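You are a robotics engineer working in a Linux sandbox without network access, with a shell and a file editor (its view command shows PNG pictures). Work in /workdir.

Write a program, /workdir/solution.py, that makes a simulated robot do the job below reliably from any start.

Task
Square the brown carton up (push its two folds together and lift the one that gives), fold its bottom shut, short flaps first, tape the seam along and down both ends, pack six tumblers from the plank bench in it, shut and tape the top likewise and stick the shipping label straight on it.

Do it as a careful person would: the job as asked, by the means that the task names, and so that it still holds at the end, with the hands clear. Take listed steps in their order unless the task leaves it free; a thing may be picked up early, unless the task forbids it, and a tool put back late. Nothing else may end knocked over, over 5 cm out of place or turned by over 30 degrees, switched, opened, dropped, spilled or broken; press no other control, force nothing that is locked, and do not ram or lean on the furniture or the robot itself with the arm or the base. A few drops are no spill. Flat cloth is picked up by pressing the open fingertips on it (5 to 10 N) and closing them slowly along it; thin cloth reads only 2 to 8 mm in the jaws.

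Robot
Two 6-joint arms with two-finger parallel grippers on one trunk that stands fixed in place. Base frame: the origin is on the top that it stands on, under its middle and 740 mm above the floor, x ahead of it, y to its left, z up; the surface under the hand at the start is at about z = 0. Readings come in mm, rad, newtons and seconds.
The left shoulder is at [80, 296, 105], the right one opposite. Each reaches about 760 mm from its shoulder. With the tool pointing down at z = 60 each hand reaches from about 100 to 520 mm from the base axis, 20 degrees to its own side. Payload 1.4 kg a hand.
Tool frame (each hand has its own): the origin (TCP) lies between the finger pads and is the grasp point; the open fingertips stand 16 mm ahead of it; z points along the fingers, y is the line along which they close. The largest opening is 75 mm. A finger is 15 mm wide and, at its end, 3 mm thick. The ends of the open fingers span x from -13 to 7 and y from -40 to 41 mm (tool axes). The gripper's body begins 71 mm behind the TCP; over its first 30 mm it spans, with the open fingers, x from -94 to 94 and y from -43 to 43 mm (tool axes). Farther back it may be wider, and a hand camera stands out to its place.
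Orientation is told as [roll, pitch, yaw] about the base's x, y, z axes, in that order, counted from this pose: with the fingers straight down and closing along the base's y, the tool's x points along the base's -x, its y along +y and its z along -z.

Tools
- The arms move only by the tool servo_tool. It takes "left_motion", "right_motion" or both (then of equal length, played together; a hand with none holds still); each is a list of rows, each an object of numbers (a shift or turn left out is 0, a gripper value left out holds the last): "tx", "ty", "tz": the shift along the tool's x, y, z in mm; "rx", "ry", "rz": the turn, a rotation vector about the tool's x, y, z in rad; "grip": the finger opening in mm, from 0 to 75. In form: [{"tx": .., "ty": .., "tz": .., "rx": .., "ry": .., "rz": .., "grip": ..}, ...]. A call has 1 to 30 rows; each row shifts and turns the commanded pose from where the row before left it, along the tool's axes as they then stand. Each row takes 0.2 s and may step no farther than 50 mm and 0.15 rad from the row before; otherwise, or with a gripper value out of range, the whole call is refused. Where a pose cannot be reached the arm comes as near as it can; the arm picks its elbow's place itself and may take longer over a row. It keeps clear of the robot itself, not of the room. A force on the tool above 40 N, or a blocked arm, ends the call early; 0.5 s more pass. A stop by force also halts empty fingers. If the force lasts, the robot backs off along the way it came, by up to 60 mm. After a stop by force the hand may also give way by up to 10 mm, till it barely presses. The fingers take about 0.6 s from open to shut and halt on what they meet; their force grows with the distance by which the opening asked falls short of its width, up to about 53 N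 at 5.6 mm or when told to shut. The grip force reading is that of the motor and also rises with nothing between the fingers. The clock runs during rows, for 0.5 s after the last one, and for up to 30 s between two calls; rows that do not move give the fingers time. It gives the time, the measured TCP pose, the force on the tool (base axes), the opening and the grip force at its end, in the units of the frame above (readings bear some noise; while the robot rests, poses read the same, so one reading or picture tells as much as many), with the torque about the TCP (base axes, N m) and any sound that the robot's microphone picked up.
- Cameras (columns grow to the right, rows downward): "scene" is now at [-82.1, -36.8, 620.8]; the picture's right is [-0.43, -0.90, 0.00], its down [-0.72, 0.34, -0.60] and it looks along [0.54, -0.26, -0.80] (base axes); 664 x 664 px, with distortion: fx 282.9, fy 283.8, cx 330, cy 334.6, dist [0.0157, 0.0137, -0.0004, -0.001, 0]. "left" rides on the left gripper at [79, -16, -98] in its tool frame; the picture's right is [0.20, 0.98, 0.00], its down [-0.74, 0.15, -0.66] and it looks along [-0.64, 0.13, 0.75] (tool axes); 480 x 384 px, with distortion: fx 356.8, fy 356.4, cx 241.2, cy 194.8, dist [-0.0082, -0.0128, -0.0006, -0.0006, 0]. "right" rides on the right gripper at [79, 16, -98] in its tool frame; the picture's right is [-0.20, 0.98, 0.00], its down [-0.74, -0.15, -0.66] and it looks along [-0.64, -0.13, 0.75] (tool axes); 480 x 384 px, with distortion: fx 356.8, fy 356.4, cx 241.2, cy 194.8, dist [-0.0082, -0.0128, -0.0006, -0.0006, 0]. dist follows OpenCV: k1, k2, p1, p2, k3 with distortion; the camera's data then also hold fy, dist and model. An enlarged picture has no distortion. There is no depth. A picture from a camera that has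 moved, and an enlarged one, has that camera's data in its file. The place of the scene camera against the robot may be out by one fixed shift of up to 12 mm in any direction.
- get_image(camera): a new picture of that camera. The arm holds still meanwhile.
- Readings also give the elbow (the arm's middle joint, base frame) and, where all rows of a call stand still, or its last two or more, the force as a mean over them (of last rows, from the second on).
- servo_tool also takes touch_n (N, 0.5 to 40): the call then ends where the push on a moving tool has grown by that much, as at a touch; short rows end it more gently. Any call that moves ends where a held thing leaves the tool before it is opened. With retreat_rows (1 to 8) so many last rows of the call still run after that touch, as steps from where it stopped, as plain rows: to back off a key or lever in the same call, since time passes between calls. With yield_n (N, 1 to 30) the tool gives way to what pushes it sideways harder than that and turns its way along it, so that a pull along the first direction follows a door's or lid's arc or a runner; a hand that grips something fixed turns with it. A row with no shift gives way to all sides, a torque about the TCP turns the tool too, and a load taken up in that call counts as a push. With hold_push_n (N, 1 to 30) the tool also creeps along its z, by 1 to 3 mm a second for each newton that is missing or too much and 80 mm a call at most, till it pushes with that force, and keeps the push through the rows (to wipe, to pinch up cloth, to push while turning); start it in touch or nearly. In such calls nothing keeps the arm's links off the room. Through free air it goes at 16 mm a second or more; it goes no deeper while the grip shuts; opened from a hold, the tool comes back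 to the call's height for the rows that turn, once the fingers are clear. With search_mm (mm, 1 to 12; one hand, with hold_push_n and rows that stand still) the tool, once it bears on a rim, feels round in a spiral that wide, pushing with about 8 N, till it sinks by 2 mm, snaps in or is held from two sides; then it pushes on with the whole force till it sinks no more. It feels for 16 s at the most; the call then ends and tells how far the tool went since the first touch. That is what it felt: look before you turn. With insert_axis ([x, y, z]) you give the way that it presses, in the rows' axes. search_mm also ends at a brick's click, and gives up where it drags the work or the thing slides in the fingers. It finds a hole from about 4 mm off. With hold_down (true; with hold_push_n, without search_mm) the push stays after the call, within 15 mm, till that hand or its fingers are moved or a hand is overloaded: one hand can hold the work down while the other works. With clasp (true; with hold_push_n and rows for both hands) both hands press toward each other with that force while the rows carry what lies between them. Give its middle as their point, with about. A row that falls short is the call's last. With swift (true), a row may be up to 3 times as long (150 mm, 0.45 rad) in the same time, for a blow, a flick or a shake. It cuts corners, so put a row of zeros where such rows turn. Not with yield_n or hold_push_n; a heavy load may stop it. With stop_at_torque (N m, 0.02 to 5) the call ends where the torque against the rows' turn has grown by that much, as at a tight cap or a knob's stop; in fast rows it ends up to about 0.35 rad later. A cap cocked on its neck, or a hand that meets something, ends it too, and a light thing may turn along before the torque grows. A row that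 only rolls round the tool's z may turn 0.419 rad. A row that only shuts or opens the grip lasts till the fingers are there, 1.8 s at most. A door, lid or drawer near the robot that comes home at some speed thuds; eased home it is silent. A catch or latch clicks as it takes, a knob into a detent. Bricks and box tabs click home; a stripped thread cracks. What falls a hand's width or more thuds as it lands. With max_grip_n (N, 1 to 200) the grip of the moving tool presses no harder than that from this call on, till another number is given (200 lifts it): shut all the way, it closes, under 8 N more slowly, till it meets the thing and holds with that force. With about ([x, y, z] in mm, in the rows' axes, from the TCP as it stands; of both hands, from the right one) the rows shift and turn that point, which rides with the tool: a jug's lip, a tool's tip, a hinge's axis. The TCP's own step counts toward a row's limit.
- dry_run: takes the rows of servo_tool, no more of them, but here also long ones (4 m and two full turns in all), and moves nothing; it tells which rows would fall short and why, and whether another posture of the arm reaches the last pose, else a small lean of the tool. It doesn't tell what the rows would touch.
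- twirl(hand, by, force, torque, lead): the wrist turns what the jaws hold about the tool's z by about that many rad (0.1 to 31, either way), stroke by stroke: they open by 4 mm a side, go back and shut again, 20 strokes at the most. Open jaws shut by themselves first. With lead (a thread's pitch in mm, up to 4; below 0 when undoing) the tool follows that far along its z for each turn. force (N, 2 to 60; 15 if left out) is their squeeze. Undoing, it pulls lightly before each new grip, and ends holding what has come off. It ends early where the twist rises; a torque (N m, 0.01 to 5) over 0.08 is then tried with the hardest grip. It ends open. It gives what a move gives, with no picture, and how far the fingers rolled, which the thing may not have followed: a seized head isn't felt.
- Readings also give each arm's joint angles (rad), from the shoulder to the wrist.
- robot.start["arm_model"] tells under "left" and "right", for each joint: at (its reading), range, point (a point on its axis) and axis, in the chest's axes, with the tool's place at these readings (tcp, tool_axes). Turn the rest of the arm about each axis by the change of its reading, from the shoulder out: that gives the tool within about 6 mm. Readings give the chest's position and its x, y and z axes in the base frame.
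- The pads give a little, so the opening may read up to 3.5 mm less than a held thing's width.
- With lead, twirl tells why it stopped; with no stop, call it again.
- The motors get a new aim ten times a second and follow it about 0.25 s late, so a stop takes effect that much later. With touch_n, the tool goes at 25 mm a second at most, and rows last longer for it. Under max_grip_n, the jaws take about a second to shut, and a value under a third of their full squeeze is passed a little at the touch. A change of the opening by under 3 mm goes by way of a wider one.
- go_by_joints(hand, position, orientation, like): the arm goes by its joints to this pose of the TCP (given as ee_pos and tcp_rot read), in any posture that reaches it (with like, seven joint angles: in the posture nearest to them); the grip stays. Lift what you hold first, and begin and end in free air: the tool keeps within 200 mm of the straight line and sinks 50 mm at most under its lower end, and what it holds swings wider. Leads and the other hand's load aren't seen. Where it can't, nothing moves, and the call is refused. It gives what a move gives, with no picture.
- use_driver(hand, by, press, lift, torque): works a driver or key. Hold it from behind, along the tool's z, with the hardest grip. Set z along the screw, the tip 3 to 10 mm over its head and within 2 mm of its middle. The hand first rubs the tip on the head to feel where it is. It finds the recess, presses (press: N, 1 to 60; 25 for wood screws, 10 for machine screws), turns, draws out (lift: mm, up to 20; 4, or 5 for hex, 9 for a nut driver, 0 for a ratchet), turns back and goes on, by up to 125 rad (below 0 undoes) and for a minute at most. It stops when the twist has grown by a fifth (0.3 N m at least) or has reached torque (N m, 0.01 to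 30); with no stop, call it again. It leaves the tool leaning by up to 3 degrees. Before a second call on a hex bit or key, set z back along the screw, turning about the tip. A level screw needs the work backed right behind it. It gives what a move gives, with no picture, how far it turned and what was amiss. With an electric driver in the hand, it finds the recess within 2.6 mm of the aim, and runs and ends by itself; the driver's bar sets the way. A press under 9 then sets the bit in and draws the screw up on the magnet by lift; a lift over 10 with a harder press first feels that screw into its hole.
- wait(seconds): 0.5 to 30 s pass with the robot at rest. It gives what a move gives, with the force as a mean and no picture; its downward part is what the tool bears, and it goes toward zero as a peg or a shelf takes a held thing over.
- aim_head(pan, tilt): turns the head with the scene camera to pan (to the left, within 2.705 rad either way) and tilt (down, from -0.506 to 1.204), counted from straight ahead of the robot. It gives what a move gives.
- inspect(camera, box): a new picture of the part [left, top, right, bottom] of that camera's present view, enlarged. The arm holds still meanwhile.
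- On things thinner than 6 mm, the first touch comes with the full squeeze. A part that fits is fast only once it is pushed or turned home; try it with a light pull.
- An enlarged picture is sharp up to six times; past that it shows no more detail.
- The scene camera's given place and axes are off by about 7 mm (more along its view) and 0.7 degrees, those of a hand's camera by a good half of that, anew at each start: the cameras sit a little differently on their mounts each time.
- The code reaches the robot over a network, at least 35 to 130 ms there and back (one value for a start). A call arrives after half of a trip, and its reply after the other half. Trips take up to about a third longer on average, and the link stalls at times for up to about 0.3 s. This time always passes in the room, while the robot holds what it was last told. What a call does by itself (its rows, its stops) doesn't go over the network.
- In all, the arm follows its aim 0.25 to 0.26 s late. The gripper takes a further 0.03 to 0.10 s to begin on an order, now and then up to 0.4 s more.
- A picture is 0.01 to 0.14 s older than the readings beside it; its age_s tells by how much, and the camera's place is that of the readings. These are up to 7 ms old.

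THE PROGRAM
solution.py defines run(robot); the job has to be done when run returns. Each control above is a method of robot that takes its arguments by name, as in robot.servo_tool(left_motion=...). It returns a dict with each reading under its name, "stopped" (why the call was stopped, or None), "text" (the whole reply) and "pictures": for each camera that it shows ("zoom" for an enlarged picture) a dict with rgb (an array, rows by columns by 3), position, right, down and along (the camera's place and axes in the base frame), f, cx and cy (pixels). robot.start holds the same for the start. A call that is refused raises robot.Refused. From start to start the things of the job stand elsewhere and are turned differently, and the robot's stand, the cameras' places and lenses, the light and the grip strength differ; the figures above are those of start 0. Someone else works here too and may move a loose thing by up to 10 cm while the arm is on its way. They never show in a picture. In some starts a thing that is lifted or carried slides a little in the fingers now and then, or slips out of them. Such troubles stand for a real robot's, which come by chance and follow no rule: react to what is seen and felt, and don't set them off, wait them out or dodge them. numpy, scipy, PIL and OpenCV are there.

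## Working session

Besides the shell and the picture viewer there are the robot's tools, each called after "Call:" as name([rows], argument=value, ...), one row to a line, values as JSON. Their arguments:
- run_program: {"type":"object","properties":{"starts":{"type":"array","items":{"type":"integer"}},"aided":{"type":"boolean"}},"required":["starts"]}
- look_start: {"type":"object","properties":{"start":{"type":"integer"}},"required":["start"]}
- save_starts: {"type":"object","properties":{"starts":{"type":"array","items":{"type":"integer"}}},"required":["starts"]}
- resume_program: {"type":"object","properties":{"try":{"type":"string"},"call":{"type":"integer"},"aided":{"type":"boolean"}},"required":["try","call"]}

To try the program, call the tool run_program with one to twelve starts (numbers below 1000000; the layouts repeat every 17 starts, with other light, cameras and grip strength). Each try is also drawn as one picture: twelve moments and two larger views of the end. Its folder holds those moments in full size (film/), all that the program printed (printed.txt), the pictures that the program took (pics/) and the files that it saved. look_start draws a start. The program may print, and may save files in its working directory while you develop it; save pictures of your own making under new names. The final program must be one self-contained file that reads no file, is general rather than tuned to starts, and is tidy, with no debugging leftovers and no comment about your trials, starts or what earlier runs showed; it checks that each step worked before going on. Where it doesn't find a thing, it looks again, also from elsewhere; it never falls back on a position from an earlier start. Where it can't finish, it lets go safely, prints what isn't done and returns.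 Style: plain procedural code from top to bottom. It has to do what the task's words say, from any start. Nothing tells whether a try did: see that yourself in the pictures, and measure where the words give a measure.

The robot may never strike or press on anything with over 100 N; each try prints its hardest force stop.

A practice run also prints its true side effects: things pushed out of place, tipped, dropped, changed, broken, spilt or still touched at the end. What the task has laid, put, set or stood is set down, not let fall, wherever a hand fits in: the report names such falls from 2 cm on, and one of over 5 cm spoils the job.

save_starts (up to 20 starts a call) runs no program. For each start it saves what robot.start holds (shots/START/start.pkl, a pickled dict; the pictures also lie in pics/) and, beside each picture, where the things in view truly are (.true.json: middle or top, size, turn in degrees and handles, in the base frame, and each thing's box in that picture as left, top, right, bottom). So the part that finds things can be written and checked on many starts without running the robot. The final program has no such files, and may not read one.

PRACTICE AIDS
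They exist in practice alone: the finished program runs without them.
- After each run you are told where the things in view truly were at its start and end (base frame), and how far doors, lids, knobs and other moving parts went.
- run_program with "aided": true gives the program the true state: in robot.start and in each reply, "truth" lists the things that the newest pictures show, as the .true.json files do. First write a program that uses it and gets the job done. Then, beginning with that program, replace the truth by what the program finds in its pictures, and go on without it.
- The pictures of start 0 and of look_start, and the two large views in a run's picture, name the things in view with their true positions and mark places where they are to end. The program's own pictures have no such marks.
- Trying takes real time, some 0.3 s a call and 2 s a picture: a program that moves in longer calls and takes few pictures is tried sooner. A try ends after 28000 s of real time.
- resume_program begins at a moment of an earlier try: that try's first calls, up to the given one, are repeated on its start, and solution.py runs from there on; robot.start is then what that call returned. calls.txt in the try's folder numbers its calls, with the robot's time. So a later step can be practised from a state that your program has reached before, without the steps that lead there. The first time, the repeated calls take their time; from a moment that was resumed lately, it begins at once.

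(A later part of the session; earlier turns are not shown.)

```bash
cd /workdir && cat src/a_kin.py src/b_move.py
```

```text
import itertools

import numpy as np
import cv2
from scipy.ndimage import gaussian_filter1d, map_coordinates
from scipy.optimize import least_squares
from scipy.spatial.distance import cdist
from scipy.spatial.transform import Rotation

# ---------------------------------------------------------------- geometry

SIDE = {'left': 1, 'right': -1}
OTHER = {'left': 'right', 'right': 'left'}
TOOL_DOWN = np.diag([-1.0, 1.0, -1.0])
Q_LOW = np.array([-2.583, -1.536, 0.035, -1.536, 0.035, -2.059])
Q_HIGH = np.array([3.019, 2.059, 3.054, 1.536, 3.107, 2.059])
UPPER_ARM, FOREARM, FOREARM_BEND, WRIST, HAND, CRANK = 264.0, 252.2, 0.2402, 74.0, 166.3, 44.0
X, Y, Z = np.eye(3)


def vec(*values):
    return np.array(values, float)


def unit(v):
    return np.asarray(v, float) / np.linalg.norm(v)


def wrap(angle):
    return (angle + np.pi) % (2 * np.pi) - np.pi


def rx(a):
    c, s = np.cos(a), np.sin(a)
    return np.array([[1, 0, 0], [0, c, -s], [0, s, c]])


def ry(a):
    c, s = np.cos(a), np.sin(a)
    return np.array([[c, 0, s], [0, 1, 0], [-s, 0, c]])


def rz(a):
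    c, s = np.cos(a), np.sin(a)
    return np.array([[c, -s, 0], [s, c, 0], [0, 0, 1]])


def turn_matrix(rotvec):
    return cv2.Rodrigues(np.asarray(rotvec, float))[0]


def turn_vector(R):
    return Rotation.from_matrix(R).as_rotvec()


def pose(position=(0, 0, 0), R=None):
    T = np.eye(4)
    T[:3, 3] = position
    if R is not None:
        T[:3, :3] = R
    return T


def inverse(T):
    return pose(-T[:3, :3].T @ T[:3, 3], T[:3, :3].T)


def apply(T, points):
    return np.asarray(points, float) @ T[:3, :3].T + T[:3, 3]


def shifted(T, by):
    return pose(T[:3, 3] + by, T[:3, :3])


def tool_axes(along, closing):
    """Tool orientation from the fingers' direction and their closing line."""
    z = unit(along)
    y = unit(closing - np.dot(closing, z) * z)
    return np.column_stack([np.cross(y, z), y, z])


def arm_chain(hand, q):
    """Tool pose and the shoulder, elbow, two wrist points and the wrist motor's end for joint angles q."""
    s = -SIDE[hand]
    swing = rz(s * q[0])
    shoulder = vec(60, 300 * SIDE[hand], 105.1) + 20 * swing[:, 0]
    elbow = shoulder + UPPER_ARM * swing @ ry(q[1])[:, 2]
    knuckle = elbow + FOREARM * swing @ ry(q[1] + q[2] - FOREARM_BEND)[:, 2]
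    B = swing @ ry(q[1] + q[2] + q[3])
    wrist = knuckle + WRIST * B[:, 2]
    R = B @ rx(s * (q[4] - np.pi / 2)) @ rz(s * q[5])
    return pose(wrist + R @ [CRANK, 0, HAND], R), np.array([shoulder, elbow, knuckle, wrist, wrist - 72 * B[:, 0]])


def fk(hand, q):
    return arm_chain(hand, q)[0]


def ik(hand, T):
    """Joint angles for a tool pose, and their least distance from a limit (below 0: out of reach)."""
    s = -SIDE[hand]
    w = T[:3, 3] - T[:3, :3] @ [CRANK, 0, HAND] - [60, 300 * SIDE[hand], 105.1]
    swing = np.arctan2(w[1], w[0])
    M = rz(-swing) @ T[:3, :3]
    side, pitch = -np.arcsin(np.clip(M[1, 2], -1, 1)), np.arctan2(M[0, 2], M[2, 2])
    N = (ry(pitch) @ rx(side)).T @ M
    u, v = np.hypot(w[0], w[1]) - 20 - WRIST * np.sin(pitch), w[2] - WRIST * np.cos(pitch)
    c = (u * u + v * v - UPPER_ARM ** 2 - FOREARM ** 2) / (2 * UPPER_ARM * FOREARM)
    bend = np.arccos(np.clip(c, -1, 1))
    q2 = np.arctan2(u, v) - np.arctan2(FOREARM * np.sin(bend), UPPER_ARM + FOREARM * np.cos(bend))
    q3 = bend + FOREARM_BEND
    q = vec(s * swing, q2, q3, wrap(pitch - q2 - q3), np.pi / 2 + s * side, s * np.arctan2(N[1, 0], N[0, 0]))
    return q, min((q - Q_LOW).min(), (Q_HIGH - q).min(), 4 * (1 - c))


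def gravity_load(hand, q):
    """Rough torque (N m) that the arm's own weight puts on each joint."""
    T, (shoulder, elbow, knuckle, wrist, _) = arm_chain(hand, q)
    places = np.array([(shoulder + elbow) / 2, (elbow + knuckle) / 2, (knuckle + wrist) / 2, wrist,
                       wrist + T[:3, :3] @ [5, 0, 80]])
    weights = 9.81e-3 * vec(1.2, 1.0, 0.45, 0.4, 0.7)
    swing = rz(-SIDE[hand] * q[0])
    load = np.zeros(6)
    for joint, first, point in ((1, 0, shoulder), (2, 1, elbow), (3, 2, knuckle)):
        load[joint] = weights[first:] @ ((places[first:] - point) @ swing[:, 0])
    return load


# ---------------------------------------------------------------- moving

STATE = {}
STIFFNESS = vec(80, 80, 80, 10.5, 10.5, 10.5)


class Trouble(Exception):
    """A step of the job could not be done."""


def begin(robot):
    STATE.update(robot=robot, reading=robot.start, scene_fix=np.eye(4),
                 sag=np.zeros(6), load={h: (0, None) for h in SIDE},
                 offset={h: np.zeros(6) for h in SIDE}, shift={h: np.zeros(3) for h in SIDE},
                 mount={h: np.eye(4) for h in SIDE}, solids={}, astray=set(), held={h: np.zeros((0, 3)) for h in SIDE})
    STATE['command'] = {h: read_pose(h) for h in SIDE}


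def read_joints(hand, reading=None):
    return np.delete((reading or STATE['reading'])[hand + '_joint angles'], 2)


def read_pose(hand, reading=None):
    reading = reading or STATE['reading']
    R = Rotation.from_euler('xyz', reading[hand + '_tcp_rot']).as_matrix() @ TOOL_DOWN
    return pose(reading[hand + '_ee_pos'], R)


def joint_error(hand, q):
    return STATE['offset'][hand] + STATE['sag'] * gravity_load(hand, q)


def to_true(hand, T):
    """Where the tool truly is when it reads T."""
    q = ik(hand, T)[0]
    return true_pose(hand, q + joint_error(hand, q))


def true_pose(hand, q):
    return shifted(fk(hand, q), STATE['shift'][hand])


def true_joints(hand, T):
    return ik(hand, shifted(T, -STATE['shift'][hand]))[0]


def motor_joints(hand, T):
    q = true_joints(hand, T)
    return q - joint_error(hand, q - joint_error(hand, q)) + load_lead(hand, q)


def load_lead(hand, q):
    """How far the motors' aims must lead for the joints to bear what the hand carries."""
    weight, centre = STATE['load'][hand]
    return 1e-3 * weight * jacobian(hand, q, centre)[2] / STIFFNESS if weight else np.zeros(6)


def where(hand):
    return to_true(hand, read_pose(hand))


def aim(hand):
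    told = ik(hand, STATE['command'][hand])[0]
    q = told + joint_error(hand, told)
    for _ in range(3):
        read = told - load_lead(hand, q)
        q = read + joint_error(hand, read)
    return true_pose(hand, q)


def jacobian(hand, q, point):
    """How a point of the tool shifts (mm) and how the tool turns for each joint."""
    T = fk(hand, q)
    others = [fk(hand, q + 1e-4 * step) for step in np.eye(6)]
    return np.array([np.r_[apply(U, point) - apply(T, point), turn_vector(U[:3, :3] @ T[:3, :3].T)]
                     for U in others]).T / 1e-4


def pushing(hand, T, push, point=(3, 0, 16)):
    """The pose to ask for so that the soft arm, held at T, pushes with that force (N) at a point of the tool."""
    q = true_joints(hand, T)
    return true_pose(hand, q + 1e-3 * jacobian(hand, q, point)[:3].T @ np.asarray(push, float) / STIFFNESS)


def force(hand):
    return vec(*STATE['reading'][hand + '_force'])


def gap(hand):
    return STATE['reading'][hand + '_finger_gap']


def reach_margin(hand, T):
    q, margin = ik(hand, shifted(T, -STATE['shift'][hand]))
    q = q - STATE['offset'][hand]
    return min(margin, (q - Q_LOW).min(), (Q_HIGH - q).min())


def apart(A, B):
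    """Distance (mm) and angle (rad) between two poses."""
    cosine = (np.trace(A[:3, :3].T @ B[:3, :3]) - 1) / 2
    return np.linalg.norm(A[:3, 3] - B[:3, 3]), np.arccos(np.clip(cosine, -1, 1))


def between(A, B, share):
    turn = turn_vector(A[:3, :3].T @ B[:3, :3])
    return pose(A[:3, 3] + share * (B[:3, 3] - A[:3, 3]), A[:3, :3] @ turn_matrix(share * turn))


def play(paths, grips=None, **options):
    """Runs the hands through equally long lists of true poses, a row each. Gives the reason of a stop."""
    count = len(next(iter(paths.values())))
    for first in range(0, count, 30):
        motions = {}
        for hand, path in paths.items():
            rows = []
            for T in path[first:first + 30]:
                goal = fk(hand, motor_joints(hand, T))
                step = inverse(STATE['command'][hand]) @ goal
                row = dict(zip(('tx', 'ty', 'tz', 'rx', 'ry', 'rz'),
                               map(float, [*step[:3, 3], *turn_vector(step[:3, :3])])))
                if grips and hand in grips:
                    row['grip'] = float(grips[hand])
                rows.append(row)
                STATE['command'][hand] = goal
            motions[hand + '_motion'] = rows
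        reading = STATE['reading'] = STATE['robot'].servo_tool(**motions, **options)
        if 'out of reach' in reading['text'] or reading['stopped']:
            print('   STOP', [l[:150] for l in reading['text'].split('\n') if ('stopped' in l and 'as was asked' not in l) or 'out of reach' in l])  # DEV
            STATE['astray'] |= set(paths)
        if reading['stopped']:
            for hand in paths:
                STATE['command'][hand] = read_pose(hand)
            return reading['stopped']
    return None


def realign(hand):
    """After a move that ended early, gives the arm its aim anew as a whole pose. Needs free air."""
    if hand in STATE['astray']:
        T = STATE['command'][hand]
        angles = Rotation.from_matrix(T[:3, :3] @ TOOL_DOWN).as_euler('xyz')
        try:
            STATE['reading'] = STATE['robot'].go_by_joints(
                hand=hand, position=T[:3, 3].tolist(), orientation=angles.tolist(),
                like=np.insert(ik(hand, T)[0], 2, 0).tolist())
            STATE['astray'].discard(hand)
        except STATE['robot'].Refused as refusal:
            print('the %s arm keeps its aim: %s' % (hand, refusal))


def move(step=30.0, turn=0.11, grips=None, options=None, **goals):
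    """Straight lines through true poses; lists for two hands are passed point by point together."""
    goals = {h: g if isinstance(g, list) else [g] for h, g in goals.items()}
    last = {h: aim(h) for h in goals}
    paths = {h: [] for h in goals}
    for k in range(max(map(len, goals.values()))):
        ends = {h: g[min(k, len(g) - 1)] for h, g in goals.items()}
        spans = np.array([apart(last[h], ends[h]) for h in goals])
        count = max(1, int(np.ceil((spans / [step, turn]).max() - 1e-6)))
        for h in goals:
            paths[h] += [between(last[h], ends[h], (i + 1) / count) for i in range(count)]
        last = ends
    for h, path in paths.items():
        if min(reach_margin(h, T) for T in path) < 0:
            raise Trouble('the %s hand cannot reach along its way' % h)
    return play(paths, grips, **(options or {}))


def steer(hand, T, push=(0, 0, 0), lead=(0, 0, 0), within=5.0, rounds=2, axes=(1, 1, 1), step=10.0):
    """Brings the fingertips to a pose against what resists, aiming beyond it by what they fall short along the axes.
    Gives that lead, to be kept for the next stretch."""
    for _ in range(rounds):
        move(step=step, **{hand: shifted(pushing(hand, T, push), lead)})
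        short = (apply(T, TIP) - apply(where(hand), TIP)) * axes
        print('      short', short.round(), end='')  # DEV
        if np.linalg.norm(short) < within:
            break
        lead = np.clip(lead + short, -25, 25)
    return lead


def bear_down(hand, T, push):
    """Presses on what lies under the fingertips at T."""
    steer(hand, T, -push * Z, rounds=3, within=3, axes=(1, 1, 0))


def joint_path(hand, waypoints, step=42.0):
    path = []
    for qa, qb in zip(waypoints, waypoints[1:]):
        probes = [true_pose(hand, qa + (qb - qa) * k / 8) for k in range(9)]
        spans = np.array([apart(A, B) for A, B in zip(probes, probes[1:])])
        count = max(1, int(np.ceil(8 * (spans / [step, step / 320]).max())))
        path += [true_pose(hand, qa + (qb - qa) * (k + 1) / count) for k in range(count)]
    return path


def swing(grips=None, **goals):
    """Moves by the joints to true joint angles."""
    paths = {h: joint_path(h, [true_joints(h, aim(h)), np.asarray(q, float)]) for h, q in goals.items()}
    count = max(map(len, paths.values()))
    return play({h: p + p[-1:] * (count - len(p)) for h, p in paths.items()}, grips)


def set_grip(hand, opening, **options):
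    play({hand: [aim(hand)]}, {hand: opening}, **options)
    return gap(hand)
```

```bash
cd /workdir && cat src/b_room.py src/c_cam.py
```

```text
# ---------------------------------------------------------------- room to move

TIP = vec(3, 0, 16)


def hand_points(hand, opening):
    """Points on the outline of a gripper and its camera, in the tool's frame."""
    points = []
    for s in (1, -1):
        for x, z, thick in ((7, 16, 2), (-4, 16, 2), (7, -15, 7), (-35, -15, 7), (7, -40, 18), (-62, -42, 18),
                            (-92, -58, 27), (-45, -58, 27), (7, -58, 27)):
            points += [(x, s * opening / 2, z), (x, s * min(opening / 2 + thick, 56), z)]
        points += [(x, s * 43, z) for x in (-92, -45, 5) for z in (-70, -95)]
    points += [(-CRANK + 30 * np.cos(a), 30 * np.sin(a), z) for a in np.arange(8) * np.pi / 4 for z in (-120, -155, -190)]
    side = -16 * SIDE[hand]
    points += [vec(90, side, -116) + 18 * s * axis for s in (1, -1) for axis in np.eye(3)]
    return np.array(points + [(x, side / 2, -123) for x in (10, 35, 60)], float)


def line_distance(points, a, b):
    share = np.clip((points - a) @ (b - a) / ((b - a) @ (b - a)), 0, 1)
    return np.linalg.norm(points - a - share[:, None] * (b - a), axis=1).min()


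def postures(hand, T, outline):
    """Points of a hand and its arm, as they truly stand and as the robot reckons them, with the thickness around each."""
    q = true_joints(hand, T)
    clouds = []
    for angles, shift in ((q, STATE['shift'][hand]), (q - joint_error(hand, q), 0)):
        tool, joints = arm_chain(hand, angles)
        arm = joints[:-1, None] + np.linspace(0, 1, 6)[:, None] * np.diff(joints, axis=0)[:, None]
        clouds.append(np.vstack([arm.reshape(-1, 3), apply(tool, outline)]) + shift)
    return clouds, np.r_[np.full(24, 36), np.zeros(len(outline))]


def body_room(hand, clouds):
    margin, foot = np.inf, vec(60, 300 * SIDE[hand], 0)
    for cloud, shift in zip(clouds, (STATE['shift'][hand], 0)):
        arm, points = cloud[:24], cloud[24:]
        margin = min(margin, line_distance(points - shift, foot, foot + 110 * Z) - 80,
                     line_distance(points, arm[0], arm[5]) - 62, line_distance(points, 0 * Z, 600 * Z) - 32,
                     line_distance(points, 0 * Z, 30 * Z) - 55, line_distance(arm, 0 * Z, 600 * Z) - 62)
    return margin


def bench_room(cloud, outline):
    return min(cloud[24:][outline[:, 2] < -30, 2].min() - 5, cloud[12:24, 2].min() - 45)


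def room(hand, T, outline):
    """The least of a pose's margins, in mm: to the bench, to the robot's own body and (scaled) to the joints' limits."""
    margin = 100 * reach_margin(hand, T)
    if margin < 0:
        return margin
    clouds = postures(hand, T, outline)[0]
    return min(margin, body_room(hand, clouds), bench_room(clouds[0], outline))


def pushing_room(hand, T, push, opening=0):
    """The margin to the robot's own body and to the joints' limits of the aim for a push."""
    T = pushing(hand, T, push)
    return min(100 * reach_margin(hand, T) + 15, body_room(hand, postures(hand, T, hand_points(hand, opening))[0][1:] * 2))


def raised(hand, T, height):
    """The pose that much higher, leaning away from the arm's base as little as the wrist allows."""
    across = unit(np.cross(T[:3, 3] - [60, 300 * SIDE[hand], 0], Z))
    poses = [pose(T[:3, 3] + height * Z, turn_matrix(tilt * across) @ T[:3, :3]) for tilt in np.arange(0, 0.8, 0.04)]
    return next((U for U in poses if reach_margin(hand, U) > 0.08), poses[0])


def solid(centre, yaw, size):
    """An upright box that the arms keep clear of."""
    return inverse(pose(centre, rz(yaw))), np.asarray(size, float) / 2


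def solid_distance(points, box):
    over = np.abs(apply(box[0], points)) - box[1]
    return np.linalg.norm(np.maximum(over, 0), axis=-1) + np.minimum(over.max(-1), 0)


def arm_at(hand, T=None, opening=None):
    """The points of an arm, for the other one to keep clear of."""
    return postures(hand, aim(hand) if T is None else T, hand_points(hand, gap(hand) if opening is None else opening))


def clearance(hand, T, outline, ignore=(), other=None, floor=-np.inf):
    """Like room, and also to the things on the bench, to the other arm, and of the lowest point to a floor."""
    margin = 100 * reach_margin(hand, T)
    if margin < 0:
        return margin - 30
    clouds, thick = postures(hand, T, outline)
    margin = min(margin + 15, body_room(hand, clouds), bench_room(clouds[0], outline))
    load = apply(T, STATE['held'][hand])
    points, around = np.vstack([clouds[0], load]), np.r_[thick, np.zeros(len(load))]
    margin = min(margin, points[:, 2].min() - floor)
    for name, box in STATE['solids'].items():
        if name not in ignore:
            margin = min(margin, (solid_distance(points, box) - around).min())
    if other is not None:
        for own, size, theirs in ((points, around, other[0][0]), (clouds[1], thick, other[0][1])):
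            margin = min(margin, (cdist(own, theirs) - size[:, None] - other[1]).min() - 10)
    return margin


def joint_ways(first, last):
    """Lists of joint angles to pass: straight, then more and more raised, then by ever wider detours."""
    yield [first, last]
    lift = vec(0, 1, 1, 1, 1, 0)
    for up, over in sorted(itertools.product((0, 0.3, 0.6, 1), repeat=2), key=sum)[1:]:
        yield [first] + [q + share * lift * (PARKED - q) for q, share in ((first, up), (last, over)) if share] + [last]
    chance = np.random.default_rng(0)
    for spread in np.linspace(0.15, 0.7, 300):
        vias = first + np.outer((0.3, 0.7), last - first) + spread * (chance.normal(size=6) + chance.normal(size=(2, 6)) / 2)
        yield [first, *np.clip(vias, Q_LOW + 0.25, Q_HIGH - 0.25), last]


def plan_way(hand, goal, opening, other):
    """The first of these ways that keeps 25 mm from everything, or as much as its ends allow."""
    outline = hand_points(hand, opening)
    ends = [(T[:3, 3], clearance(hand, T, outline, other=other, floor=0)) for T in (aim(hand), goal)]
    best = (-np.inf, None)
    for way in joint_ways(true_joints(hand, aim(hand)), true_joints(hand, goal)):
        spare = np.inf
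        for q in np.vstack([np.linspace(a, b, 2 + int(np.abs(b - a).max() / 0.07))[1:] for a, b in zip(way, way[1:])]):
            T = true_pose(hand, q)
            needed = min(25, *(margin - 4 + 0.15 * np.linalg.norm(T[:3, 3] - end) for end, margin in ends))
            spare = min(spare, clearance(hand, T, outline, other=other, floor=0) - needed)
            if spare < best[0]:
                break
        best = max(best, (spare, way), key=lambda option: option[0])
        if spare >= 0:
            break
    if best[0] < 0 or min(m for _, m in ends) < 8: print('   tight way', hand, round(best[0]), [round(m) for _, m in ends])  # DEV
    if best[0] < -18:
        raise Trouble('no free way for the %s arm' % hand)
    return joint_path(hand, best[1])


def travel(grips=None, **goals):
    """Takes one hand or both through free air to poses that may lie far off."""
    paths = {}
    for hand, goal in goals.items():
        if reach_margin(hand, goal) < 0:
            raise Trouble('the %s hand cannot reach its goal' % hand)
        opening = max((grips or {}).get(hand, 0), gap(hand))
        paths[hand] = plan_way(hand, goal, opening, None if OTHER[hand] in goals else arm_at(OTHER[hand]))
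    count = max(map(len, paths.values()))
    paths = {h: p + p[-1:] * (count - len(p)) for h, p in paths.items()}
    if len(paths) == 2 and min(clearance('left', A, hand_points('left', 75), STATE['solids'], arm_at('right', B, 75))
                               for A, B in list(zip(paths['left'], paths['right']))[2:-2] or [goals.values()]) < 0:
        for hand, goal in goals.items():
            travel(grips, **{hand: goal})
    elif play(paths, grips):
        raise Trouble('an arm met something on its way')
    for hand in goals:
        realign(hand)


def park(*hands):
    travel(**{h: true_pose(h, PARKED) for h in hands})


def roomiest(hand, ways, opening=0, ignore=(), other=None, extra=lambda T: np.inf):
    """Of several lists of poses, the first with ample clearance or else the clearest, and its margin."""
    outline = hand_points(hand, opening)
    best = (-np.inf, None)
    for way in ways:
        margin = 25
        for T in way:
            margin = min(margin, clearance(hand, T, outline, ignore, other), extra(T))
            if margin <= best[0]:
                break
        else:
            best = (margin, way)
    return best


# ---------------------------------------------------------------- cameras

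def camera_from(picture):
    """A picture with its camera's pose as told by the robot."""
    return {'rgb': picture['rgb'], 'dist': np.array(picture.get('dist', np.zeros(5)), float),
            'K': np.array([[picture['f'], 0, picture['cx']], [0, picture.get('fy', picture['f']), picture['cy']], [0, 0, 1]]),
            'T': pose(picture['position'], Rotation.from_matrix(
                np.column_stack([picture['right'], picture['down'], picture['along']])).as_matrix())}


def look(name, box=None):
    """A new picture (enlarged if a box is given) with the calibrated pose of its camera."""
    if box is None:
        reading = STATE['robot'].get_image(camera=name)
    else:
        reading = STATE['robot'].inspect(camera=name, box=[float(b) for b in box])
    view = camera_from(reading['pictures'][name if box is None else 'zoom'])
    if name == 'scene':
        view['T'] = view['T'] @ STATE['scene_fix']
    else:
        view['in_tool'] = inverse(read_pose(name)) @ view['T'] @ STATE['mount'][name]
        view['T'] = where(name) @ view['in_tool']
    STATE['truth'] = reading.get('truth')  # DEV
    DEV_VIEW(name, view)  # DEV
    return view


def project(view, points):
    c = apply(inverse(view['T']), points)
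    x, y = c[..., 0] / np.maximum(c[..., 2], 1e-3), c[..., 1] / np.maximum(c[..., 2], 1e-3)
    k1, k2, p1, p2, k3 = view['dist']
    if view['dist'].any():
        x, y = np.clip(x, -3, 3), np.clip(y, -3, 3)
        r2 = np.minimum(x * x + y * y, 3.5)
        g = 1 + r2 * (k1 + r2 * (k2 + r2 * k3))
        x, y = x * g + 2 * p1 * x * y + p2 * (r2 + 2 * x * x), y * g + p1 * (r2 + 2 * y * y) + 2 * p2 * x * y
    K = view['K']
    return np.stack([K[0, 0] * x + K[0, 2], K[1, 1] * y + K[1, 2]], -1)


def camera_rays(view, pixels):
    flat = cv2.undistortPoints(np.asarray(pixels, float).reshape(-1, 1, 2), view['K'], view['dist']).reshape(-1, 2)
    return np.column_stack([flat, np.ones(len(flat))])


def hit_level(T, rays, z=0.0):
    d = rays @ T[:3, :3].T
    return T[:3, 3] + d * ((z - T[2, 3]) / np.minimum(d[:, 2], -1e-6))[:, None]


def on_level(view, pixels, z=0.0):
    return hit_level(view['T'], camera_rays(view, pixels), z)


def sample(view, points, image=None):
    """The picture's values at points in space, and whether they lie in it."""
    image = view['rgb'] if image is None else image
    uv = project(view, points).astype(np.float32)
    inside = (uv >= 0).all(-1) & (uv[..., 0] <= image.shape[1] - 1) & (uv[..., 1] <= image.shape[0] - 1)
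    return cv2.remap(image, uv[..., 0], uv[..., 1], cv2.INTER_LINEAR, borderMode=cv2.BORDER_REPLICATE), inside


def level_grid(x0, x1, y0, y1, cell, z=0.0):
    """Points of a level plane, laid out as seen from above with x up and y to the left."""
    xs, ys = np.meshgrid(np.arange(x1, x0, -cell), np.arange(y1, y0, -cell), indexing='ij')
    return np.stack([xs, ys, np.full(xs.shape, float(z))], -1)


def look_at(points, margin=12, least=110):
    """An enlarged scene picture that holds these points."""
    whole = STATE['overview']
    uv = project(whole, points).reshape(-1, 2)
    size = whole['rgb'].shape[0]
    side = min(size, max(least, np.ptp(uv, axis=0).max() + 2 * margin))
    corner = np.clip((uv.min(0) + uv.max(0) - side) / 2, 0, size - side)
    return look('scene', [*corner, *(corner + side)])


def bench_features(view, grid):
    """Features of the bench's grain: their places on the bench and their descriptors."""
    image, inside = sample(view, grid)
    grey = np.log(cv2.cvtColor(image, cv2.COLOR_RGB2GRAY).astype(np.float32) + 10)
    grey = cv2.GaussianBlur(grey, (0, 0), 1.2) - cv2.GaussianBlur(grey, (0, 0), 15)
    soft = cv2.GaussianBlur(image, (0, 0), 3).astype(np.float32)
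    brown = soft[..., 0] > 1.3 * soft[..., 2] + 5
    mask = cv2.erode((inside & brown).astype(np.uint8), np.ones((13, 13), np.uint8))
    keys, descriptors = cv2.SIFT_create(contrastThreshold=0.02).detectAndCompute(
        np.clip(128 + 500 * grey, 0, 255).astype(np.uint8), mask)
    if descriptors is None:
        return np.zeros((0, 3)), np.zeros((0, 128), np.float32)
    at = np.array([k.pt for k in keys])
    return grid[0, 0] + at[:, 1:] * (grid[1, 0] - grid[0, 0]) + at[:, :1] * (grid[0, 1] - grid[0, 0]), descriptors


def match_features(a, b, within):
    """Pairs of bench points from two feature sets that agree on one plane."""
    if min(len(a[0]), len(b[0])) < 10:
        return None
    near = np.zeros((len(a[0]), len(b[0])), np.uint8)
    for i, place in enumerate(a[0]):
        near[i] = np.abs(b[0][:, :2] - place[:2]).max(1) < within
    pairs = np.array([(m[0].queryIdx, m[0].trainIdx) for m in cv2.BFMatcher().knnMatch(a[1], b[1], 2, near)
                      if m and m[0].distance < (0.75 * m[1].distance if len(m) == 2 else 260)])
    if len(pairs) < 20:
        return None
    pa, pb = a[0][pairs[:, 0]], b[0][pairs[:, 1]]
    good = cv2.findHomography(pa[:, :2], pb[:, :2], cv2.RANSAC, 2.0)[1].ravel() > 0
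    return (pa[good], pb[good]) if good.sum() >= 20 else None
```

```bash
cd /workdir && cat src/d_cal.py src/e_see.py
```

```text
# ---------------------------------------------------------------- calibration

HOME = vec(0.0, 0.44, 1.3, 1.42, 1.57, 0.0)
PARKED = vec(0.15, -0.55, 1.2, 1.1, 1.57, 0.0)
HEAD = (-0.25, 1.0)
BENCH_TILES = [(60, 300, -330, -10), (60, 300, -10, 310), (300, 580, -330, -10), (300, 580, -10, 310)]
CALIBRATION_POSES = [(0.87, -0.13, 1.78, 1.4, 1.6, -1.68), (1.03, -0.46, 1.81, 1.09, 2.15, -1.8),
                     (1.05, -0.31, 2.24, 0.61, 2.28, -1.49), (1.49, 0.29, 1.46, 1.38, 2.34, -1.82),
                     (1.2, -0.1, 1.8, 1.2, 2.0, -0.7), (0.9, -0.2, 1.9, 1.35, 1.5, 0.2),
                     (0.78, 0.47, 1.44, 1.4, 0.82, 1.14), (1.0, 0.16, 1.28, 1.34, 1.66, 1.82),
                     (0.5, -0.46, 2.17, 0.5, 0.81, 1.83), (0.39, -0.01, 1.91, 1.26, 0.99, 1.79)]


def calibrated_poses(x, scene_T, hand_views):
    """The cameras' poses for a guess x of all errors, each in units of its usual size."""
    fix = {'scene_fix': pose(9 * x[:3], turn_matrix(0.01 * x[3:6])), 'offset': {}, 'shift': {}, 'mount': {},
           'sag': 0.003 * np.r_[0, 0.4 + 0.6 * x[6], 1.5 + x[7], 1.5 + 2 * x[8], 0, 0]}
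    for hand, own in (('left', x[9:24]), ('right', x[24:39])):
        fix['offset'][hand] = own[:6] * [0.02, 0.02, 0.025, 0.06, 0.04, 0.04]
        fix['mount'][hand] = pose(3 * own[6:9], turn_matrix(0.006 * own[9:12]))
        fix['shift'][hand] = 6 * own[12:] + (fk(hand, HOME) - fk(hand, HOME + fix['offset'][hand]))[:3, 3]
    poses = []
    for view in hand_views:
        hand = view['hand']
        tool = fk(hand, view['q'] + fix['offset'][hand] + fix['sag'] * view['load'])
        poses.append(shifted(tool, fix['shift'][hand]) @ view['in_tool'] @ fix['mount'][hand])
    return fix, scene_T @ fix['scene_fix'], poses


def calibration_errors(x, scene_T, hand_views):
    _, scene, poses = calibrated_poses(x, scene_T, hand_views)
    errors = []
    for view, T in zip(hand_views, poses):
        seen = apply(inverse(T), hit_level(scene, view['scene_rays']))
        errors.append((seen[:, :2] / seen[:, 2:] - view['rays'][:, :2] / view['rays'][:, 2:]).ravel() * 350)
    return np.concatenate(errors)


def solve_calibration(tiles, hand_views):
    scene_T, x = tiles[0]['T'], np.zeros(39)
    grid = level_grid(40, 580, -350, 330, 1.0)
    for within, scales in ((110, (10, 2)), (6, (1.5,))):
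        _, scene, poses = calibrated_poses(x, scene_T, hand_views)
        places, descriptors = [], []
        for tile, (x0, x1, y0, y1) in zip(tiles, BENCH_TILES):
            found = bench_features(tile | {'T': scene}, level_grid(x0 - 15, x1 + 15, y0 - 15, y1 + 15, 1.0))
            own = ((found[0][:, :2] >= [x0, y0]) & (found[0][:, :2] < [x1, y1])).all(1)
            places.append(found[0][own])
            descriptors.append(found[1][own])
        bench = np.vstack(places), np.vstack(descriptors)
        useful = []
        for view, T in zip(hand_views, poses):
            pairs = match_features(bench_features(view | {'T': T}, grid), bench, within)
            if pairs is not None:
                some = np.linspace(0, len(pairs[0]) - 1, min(50, len(pairs[0]))).astype(int)
                useful.append(view | {'rays': apply(inverse(T), pairs[0][some]),
                                      'scene_rays': apply(inverse(scene), pairs[1][some])})
        if min(sum(v['hand'] == hand for v in useful) for hand in SIDE) < 5:
            raise Trouble('the hand cameras do not make out the bench')
        for scale in scales:
            def cost(x):
                e = calibration_errors(x, scene_T, useful)
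                return np.r_[np.sign(e) * scale * np.sqrt(np.log1p((e / scale) ** 2)) / 3, x]
            x = least_squares(cost, x, max_nfev=12).x
        spread = np.median(np.abs(calibration_errors(x, scene_T, useful)))
        print('calibration', len(useful), spread, x.round(1))  # DEV
    if spread > 2:
        raise Trouble('the cameras do not agree with the arms')
    return calibrated_poses(x, scene_T, hand_views)[0]


def calibrate():
    """Finds the joints' offsets and the cameras' true places from the bench's grain, seen by all cameras."""
    swing(left=PARKED, right=PARKED)
    STATE['robot'].aim_head(pan=HEAD[0], tilt=HEAD[1])
    overview = STATE['overview'] = look('scene')
    tiles = [look_at(level_grid(x0 - 15, x1 + 15, y0 - 15, y1 + 15, 10)) for x0, x1, y0, y1 in BENCH_TILES]
    hand_views = []
    for hand in SIDE:
        for goal in CALIBRATION_POSES:
            swing(**{hand: goal})
            q = ik(hand, read_pose(hand))[0]
            hand_views.append(look(hand) | {'hand': hand, 'q': q, 'load': gravity_load(hand, q)})
        swing(**{hand: PARKED})
    STATE.update(solve_calibration(tiles, hand_views))
    overview['T'] = overview['T'] @ STATE['scene_fix']


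# ---------------------------------------------------------------- finding things

GLASS_RADIUS, GLASS_HEIGHT = 24.5, 58.0
LABEL_HEIGHT, FLAT_TOP = 75.0, 11.0


def tones(view):
    """Lightness, warmth (1 on the bench, near 0 on what is grey) and redness beyond the bench's, for each pixel."""
    if 'tones' not in view:
        r, g, b = np.log(cv2.GaussianBlur(view['rgb'].astype(np.float32), (0, 0), 0.7) + 10).transpose(2, 0, 1)
        warmth, redness = STATE['bench hue'][view['name']]
        view['tones'] = np.dstack([(r + g + b) / 3, 1 + (r - b - warmth) / 0.58, r - g - redness]).astype(np.float32)
    return view['tones']


def bench_hue(views):
    """The bench's own tint in one camera."""
    grid = level_grid(60, 400, -250, 250, 8)
    r, g, b = np.log(np.vstack([values[inside] for values, inside in (sample(view, grid) for view in views)]) + 10.0).T
    wood = r - b > np.quantile(r - b, 0.3)
    return float(np.median((r - b)[wood])), float(np.median((r - g)[wood]))


def seen_from_above(view, area, cell, z):
    """A grid on a level plane over the area (x0, x1, y0, y1), the picture's three tones on it, and what it shows of it."""
    grid = level_grid(*area, cell, z)
    values, inside = sample(view, grid, tones(view))
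    return grid, *np.ascontiguousarray(values.transpose(2, 0, 1)), inside


def patch(x0, x1, y0, y1, cell=2.0):
    return level_grid(x0, x1, y0, y1, cell).reshape(-1, 3)


def disc(inner, outer, centre=(0, 0, 0)):
    points = patch(-outer, outer, -outer, outer, 1.0)
    radii = np.linalg.norm(points, axis=1)
    return points[(radii >= inner) & (radii <= outer)] + centre


def mean_under(image, points, cell, yaw=0.0):
    """For each place of a top view, the image's mean under these points when they are turned by yaw and laid there."""
    at = np.rint(-(points @ rz(yaw).T)[:, :2] / cell).astype(int)
    half = np.abs(at).max()
    kernel = np.zeros((2 * half + 1, 2 * half + 1), np.float32)
    np.add.at(kernel, (at[:, 0] + half, at[:, 1] + half), 1 / len(points))
    return cv2.filter2D(image.astype(np.float32), -1, kernel, borderType=cv2.BORDER_CONSTANT)


def peaks(score, count, apart_cells):
    score, found = score.copy(), []
    for _ in range(count):
        row, column = np.unravel_index(score.argmax(), score.shape)
        found.append((row, column))
        cv2.circle(score, (int(column), int(row)), int(apart_cells), -9, -1)
    return found


def match_shape(grid, parts, step, count):
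    """The likeliest poses of a flat shape, with their scores. Its parts are pairs of a top view and points on it."""
    cell, yaws = grid[0, 0, 0] - grid[1, 0, 0], np.radians(np.arange(-180, 180, step))
    scores = np.array([sum(mean_under(image, points, cell, yaw) for image, points in parts) for yaw in yaws])
    best, turn = scores.max(0), yaws[scores.argmax(0)]
    return [(best[at], pose(grid[at], rz(turn[at]))) for at in peaks(best, count, 40 / cell)]


def box_around(centre, half, height):
    return [vec(centre[0] + a * half, centre[1] + b * half, z) for a in (1, -1) for b in (1, -1) for z in (0, height)]


def tumblers_in(view, area, rim=GLASS_HEIGHT, hidden=3):
    """Places of gold rims round a grey inside, the clearest first. So many twelfths of a rim may be hidden."""
    x0, x1, y0, y1 = area
    grid, light, warmth, _, inside = seen_from_above(view, (x0 - 30, x1 + 30, y0 - 30, y1 + 30), 1.0, rim)
    gold = np.where(inside, np.minimum(warmth, 1.3) + 0.5 * light, 0)
    ring, within = disc(22, 24), disc(15, 19)
    contrast = np.sort([mean_under(gold, ring[ring @ rz(a)[:, 0] > 22], 1) - mean_under(gold, within[
        within @ rz(a)[:, 0] > 0.96 * np.linalg.norm(within, axis=1)], 1) for a in np.arange(12) * np.pi / 6], axis=0)
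    score = np.minimum(contrast[hidden:hidden + 4], 1).mean(0) * (mean_under((warmth < 0.75) & inside, disc(0, 18), 1) > 0.55)
    found = []
    for at in peaks(score, 6, 35):
        if score[at] > 0.3:
            near = np.maximum(score - 0.8 * score[at], 0) * (np.linalg.norm(grid - grid[at], axis=2) < 5)
            found.append(np.tensordot(near, grid[..., :2], 2) / near.sum())
            DEV_SCORES.append(score[at])  # DEV
    return found


# ---------------------------------------------------------------- fitting edges

def pieces_of(lines, length=20.0):
    """Straight lines cut into short pieces: an array of their end points."""
    pieces = []
    for a, b in np.asarray(lines, float):
        cuts = np.linspace(a, b, 1 + max(1, round(np.linalg.norm(b - a) / length)))
        pieces += zip(cuts, cuts[1:])
    return np.array(pieces)


def loop(corners):
    return list(zip(corners, np.roll(corners, -1, 0)))


def rectangle(x0, x1, y0, y1, z):
    return np.array([(x0, y0, z), (x1, y0, z), (x1, y1, z), (x0, y1, z)], float)


def card_colour(view):
    """Where the picture shows card, tape or wood, well away from the robot and whatever else is grey."""
    if 'card' not in view:
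        light, warmth, _ = tones(view).transpose(2, 0, 1)
        grey = cv2.morphologyEx((warmth < 0.55).astype(np.uint8), cv2.MORPH_OPEN, np.ones((7, 7), np.uint8))
        view['card'] = 1 - cv2.dilate(grey, np.ones((9, 9), np.uint8))
    return view['card']


def edge_profiles(view, pieces, reach, blur, on_card):
    """For each piece, how much of an edge runs beside it at each half millimetre to either side (0 to 1), where the
    picture can tell, and the step in pixels across it."""
    ends = project(view, pieces)
    along = ends[:, 1] - ends[:, 0]
    scale = 0.5 * view['K'][0, 0] / np.linalg.norm(pieces.mean(1) - view['T'][:3, 3], axis=1)
    across = along[:, ::-1] * [1, -1] * (scale / (np.linalg.norm(along, axis=1) + 1e-6))[:, None]
    offsets = np.arange(-2 * reach, 2 * reach + 1)
    uv = (ends[:, None, None, 0] + np.linspace(0.1, 0.9, 7)[:, None, None] * along[:, None, None]
          + offsets[:, None] * across[:, None, None]).astype(np.float32).reshape(-1, len(offsets), 2)
    usable = card_colour(view) if on_card else np.ones(view['rgb'].shape[:2], np.uint8)
    usable = cv2.remap(usable, uv, None, cv2.INTER_NEAREST).reshape(len(pieces), 7, -1).min(1)
    values = cv2.remap(tones(view), uv, None, cv2.INTER_LINEAR, borderMode=cv2.BORDER_REPLICATE)
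    slope = gaussian_filter1d(values.reshape(len(pieces), 7, -1, 3), 2 * blur, axis=2, order=1) * 5 * blur
    strength = np.linalg.norm(np.median(slope, 1) * [1, 0.5, 0], axis=2)
    return usable * strength ** 2 / (strength ** 2 + 0.07 ** 2), usable, across


def fit_edges(view, pieces_at, frame, reach=25, turn=0.16, on_card=True):
    """Slides and turns a thing on the bench till its edges lie on the picture's. pieces_at gives the edges in sight for
    a pose. Gives the pose and the share of them that the picture bears out."""
    for span, swing_by, blur in ((reach, turn, 1.6), (5, 0, 1.0), (2.5, 0, 0.7)):
        best = (-1, None)
        shifts = np.linspace(-span, span, 2 * max(7, round(span / 1.6)) + 1)
        tries = np.stack(np.meshgrid(shifts, shifts, np.linspace(-1, 1, 9) * min(0.04, span / 150)), -1).reshape(-1, 3)
        for yaw in np.arange(-round(swing_by / 0.08), round(swing_by / 0.08) + 1) * 0.08:
            start = frame @ pose(R=rz(yaw))
            pieces = pieces_at(start)
            width = int(1.5 * span + 12)
            profiles, _, across = edge_profiles(view, pieces, width, blur, on_card)
            middle = pieces.mean(1)
            moves = [X, Y, np.cross(Z, middle - start[:3, 3]) / 100]
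            gains = np.array([((project(view, middle + d) - project(view, middle)) * across).sum(1) for d in moves])
            places = 2 * width + (tries * [1, 1, 100]) @ (gains / (across ** 2).sum(1))
            low = np.clip(places.astype(int), 0, 4 * width - 1)
            share, index = np.clip(places - low, 0, 1), np.arange(len(pieces))
            scores = (profiles[index, low] * (1 - share) + profiles[index, low + 1] * share).mean(1)
            dx, dy, twist = tries[scores.argmax()]
            best = max(best, (scores.max(), shifted(start @ pose(R=rz(twist)), (dx, dy, 0))), key=lambda option: option[0])
        frame = best[1]
    return frame, edge_support(view, pieces_at(frame), on_card)


def edge_support(view, pieces, on_card=True):
    """The share of these edges, as far as the picture can tell, that it shows within 2 mm."""
    profiles, usable, _ = edge_profiles(view, pieces, 6, 0.8, on_card)
    return profiles[:, 8:17].max(1).sum() / max(usable[:, 8:17].max(1).sum(), 0.35 * len(pieces))


# ---------------------------------------------------------------- the things on the bench

WHOLE_BENCH = (-120, 900, -1000, 600)
FLAT_EDGES = pieces_of([((x, s * 48, FLAT_TOP), (x, s * 112, FLAT_TOP)) for s in (1, -1) for x in (-169, -33, -27.5, 167)]
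                       + [((x, -44, 9), (x, 44, 9)) for x in (-172, 171)]
                       + [((a, s * y, FLAT_TOP), (b, s * y, FLAT_TOP)) for s in (1, -1)
                          for a, b, y in ((-166, -35, 112.5), (-25, 165, 116))])
ROLLER, ROLL, ROLL_RADIUS, HANDLE_HEIGHT = vec(231, -34, 0), vec(125, 26.5, 0), 54.0, 29.0
LEAFLET_FACE = np.array([(0, 210, 3), (0, -210, 3), (72, -210, 265), (72, 210, 265)], float)


def flat_carton_guesses(view):
    """The flat carton shows as a smooth brown sheet with two dark slots. Its x runs from the short panel to the long."""
    grid, light, warmth, redness, inside = seen_from_above(view, WHOLE_BENCH, 3.0, FLAT_TOP)
    brown = inside & (np.abs(warmth - 1) < 0.3)
    slots = np.minimum(cv2.morphologyEx(light, cv2.MORPH_BLACKHAT, np.ones((5, 5), np.uint8)), 0.35) / 0.35
    rough = np.abs(cv2.GaussianBlur(light, (0, 0), 1.2) - cv2.GaussianBlur(light, (0, 0), 4))
    smooth = np.where(brown, 1 - np.minimum(rough / 0.03, 1), 0)
    return match_shape(grid * [1, 1, 0], [(cv2.dilate(slots * inside, np.ones((2, 2))), np.vstack([patch(-31, -29, 50, 110), patch(-31, -29, -110, -50)])),
                              (2 * smooth, np.vstack([patch(-160, -45, -105, 105, 4), patch(-15, 160, -105, 105, 4)]))], 4, 3)


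def label_guesses(view):
    """The label shows white on the dark feeder. Its x runs into the feeder."""
    grid, light, warmth, _, inside = seen_from_above(view, WHOLE_BENCH, 4.0, LABEL_HEIGHT)
    level = np.median(light[inside & (np.abs(warmth - 1) < 0.15)])
    white, dark = (inside & (warmth < 0.6) & (s * (light - level) > 0.15) for s in (1, -1))
    around = np.vstack([patch(58, 86, -54, 54), patch(-20, 58, 44, 56), patch(-20, 58, -56, -44)])
    return match_shape(grid, [(white, patch(-46, 46, -34, 34)), (dark, around)], 8, 2)


def red_parts(view):
    return tones(view)[..., 2] > 0.55


def gun_guesses(view):
    """The gun shows by its red handle and hub."""
    grid, _, _, redness, inside = seen_from_above(view, WHOLE_BENCH, 4.0, HANDLE_HEIGHT)
    red = inside & (redness > 0.55)
    hub = sample(view, grid + 25 * Z, tones(view))[0][..., 2] > 0.55
    return match_shape(grid, [(red, patch(-60, 50, -12, 12)), (hub & inside, disc(0, 36, ROLL))], 6, 2)


def fit_label(view, frame):
    """The white rectangle that lies in the frame's plane, near its origin: its pose and its size."""
    grid = level_grid(-85, 85, -75, 75, 0.5)
    values, inside = sample(view, apply(frame, grid), tones(view))
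    light, grey = values[..., 0], inside & (values[..., 1] < 0.65)
    middle = grey & (np.abs(grid[..., :2]) < 30).all(-1)
    if middle.sum() < 4000:
        return frame, np.zeros(2)
    white = (grey & (light > np.quantile(light[middle], 0.8) - 0.35)).astype(np.uint8)
    white = cv2.morphologyEx(cv2.morphologyEx(white, cv2.MORPH_CLOSE, np.ones((13, 13))), cv2.MORPH_OPEN, np.ones((25, 25)))
    shapes = cv2.findContours(white, cv2.RETR_EXTERNAL, cv2.CHAIN_APPROX_NONE)[0]
    if not shapes:
        return frame, np.zeros(2)
    columns, rows = max(shapes, key=cv2.contourArea)[:, 0].T
    rim = grid[rows, columns]

    def misfit(x):
        return (np.abs((rim - (*x[:2], 0)) @ rz(x[2] / 50))[:, :2] - x[3:]).max(1)

    x = min((least_squares(misfit, np.r_[rim.mean(0)[:2], turn, 50, 38], loss='cauchy', f_scale=0.7) for turn in (-15, 0, 15)),
            key=lambda result: result.cost).x
    return frame @ pose((*x[:2], 0), rz(x[2] / 50)), 2 * x[3:]


def ring_of(radius, centre, count=24):
    return np.array([centre + radius * rz(a)[:, 0] for a in np.arange(count) * 2 * np.pi / count])


def fit_outline(view, mask, outline, spread):
    """Finds the numbers for which outline(numbers), points in space, runs along the mask's border; spread is their
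    usual size. Gives them and the share of the points that fit."""
    mask = mask.astype(np.uint8)
    depth = cv2.distanceTransform(mask, cv2.DIST_L2, 5) - cv2.distanceTransform(1 - mask, cv2.DIST_L2, 5)

    def misfit(x):
        points = outline(x * spread)
        uv = project(view, points)
        values = map_coordinates(depth, uv.T[::-1], order=1, mode='nearest')
        values = values * np.linalg.norm(points - view['T'][:3, 3], axis=1) / view['K'][0, 0]
        return np.r_[np.where(((uv > 0) & (uv < mask.shape[::-1])).all(1), values, 2.5), x]

    x = np.zeros(len(spread))
    for scale in (10, 3, 1):
        x = least_squares(misfit, x, loss='cauchy', f_scale=scale, diff_step=None, max_nfev=30).x
    return x * spread, np.mean(np.abs(misfit(x)[:-len(x)]) < 2)


def gun_outline(view, gun):
    """The rim of the red hub and the handle's two sides, as the camera sees them."""
    sight = apply(inverse(gun), view['T'][:3, 3])
    normal = unit(np.cross(X, sight))
    side = np.sign(normal) * [0, 5, 10] + 6 * normal
    return apply(gun, np.vstack([ring_of(38, ROLL + 25 * np.sign(sight[2]) * Z)]
                                + [u * X + s * side for u in range(-52, 45, 8) for s in (1, -1)]))


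def fit_gun(view, gun):
    """The pose of the gun where it lies, counted from the middle of its handle, and how well it fits."""
    def moved(x):
        return gun @ pose(ROLL + (*x[:2], 0), rz(x[2])) @ pose(-ROLL)

    x, share = fit_outline(view, red_parts(view), lambda x: gun_outline(view, moved(x)), vec(30, 30, 0.3))
    return moved(x), share


def leaflet_guess(view):
    """The leaflet shows as a leaning white board full of print. The pose is that of its lower edge, x to its back."""
    light, warmth, _ = tones(view).transpose(2, 0, 1)
    ink = np.minimum(cv2.morphologyEx(light, cv2.MORPH_BLACKHAT, np.ones((7, 7), np.uint8)), 0.3) / 0.3
    printed = cv2.GaussianBlur(ink * cv2.dilate((warmth < 0.55).astype(np.uint8), np.ones((5, 5))), (0, 0), 2)
    shares = np.array(list(itertools.product(np.linspace(-0.1, 1.1, 13), np.linspace(-0.15, 1.15, 9))))
    points = LEAFLET_FACE[0] + shares @ (LEAFLET_FACE[[1, 3]] - LEAFLET_FACE[0])
    within = ((shares > -0.01) & (shares < 1.01)).all(1)
    places, best = level_grid(300, 1000, -800, 500, 16).reshape(-1, 1, 3), (-1, None)
    for yaw in np.radians(np.arange(-60, 90, 7.5)):
        values, inside = sample(view, places + points @ rz(yaw).T, printed)
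        scores = (values * inside) @ np.where(within, 1 / within.sum(), -1 / (~within).sum())
        best = max(best, (scores.max(), pose(places[scores.argmax(), 0], rz(yaw))), key=lambda option: option[0])
    return best


def fit_leaflet(view, frame):
    return fit_edges(view, lambda T: apply(T, pieces_of(loop(LEAFLET_FACE), 40)), frame, 30, 0.16, False)


def find_wall(view):
    """The foot of the wall behind the bench: the line with wood before it and none beyond. Its x points into the wall."""
    wood = (np.abs(tones(view)[..., 1] - 1) < 0.2).astype(np.float32)
    best = (-1, None)
    for yaw in np.radians(np.arange(-20, 75, 1.5)):
        grid = level_grid(300, 1000, -250, 450, 5)
        values, inside = sample(view, grid @ rz(yaw).T, wood)
        share = (values * inside).sum(1) / (inside.sum(1) + 10)
        step = np.convolve(share, np.r_[np.ones(4), -np.ones(4)] / 4, 'valid')
        best = max(best, (step.max(), pose(rz(yaw) @ X * grid[step.argmax() + 4, 0, 0], rz(yaw))), key=lambda option: option[0])
    return best
```

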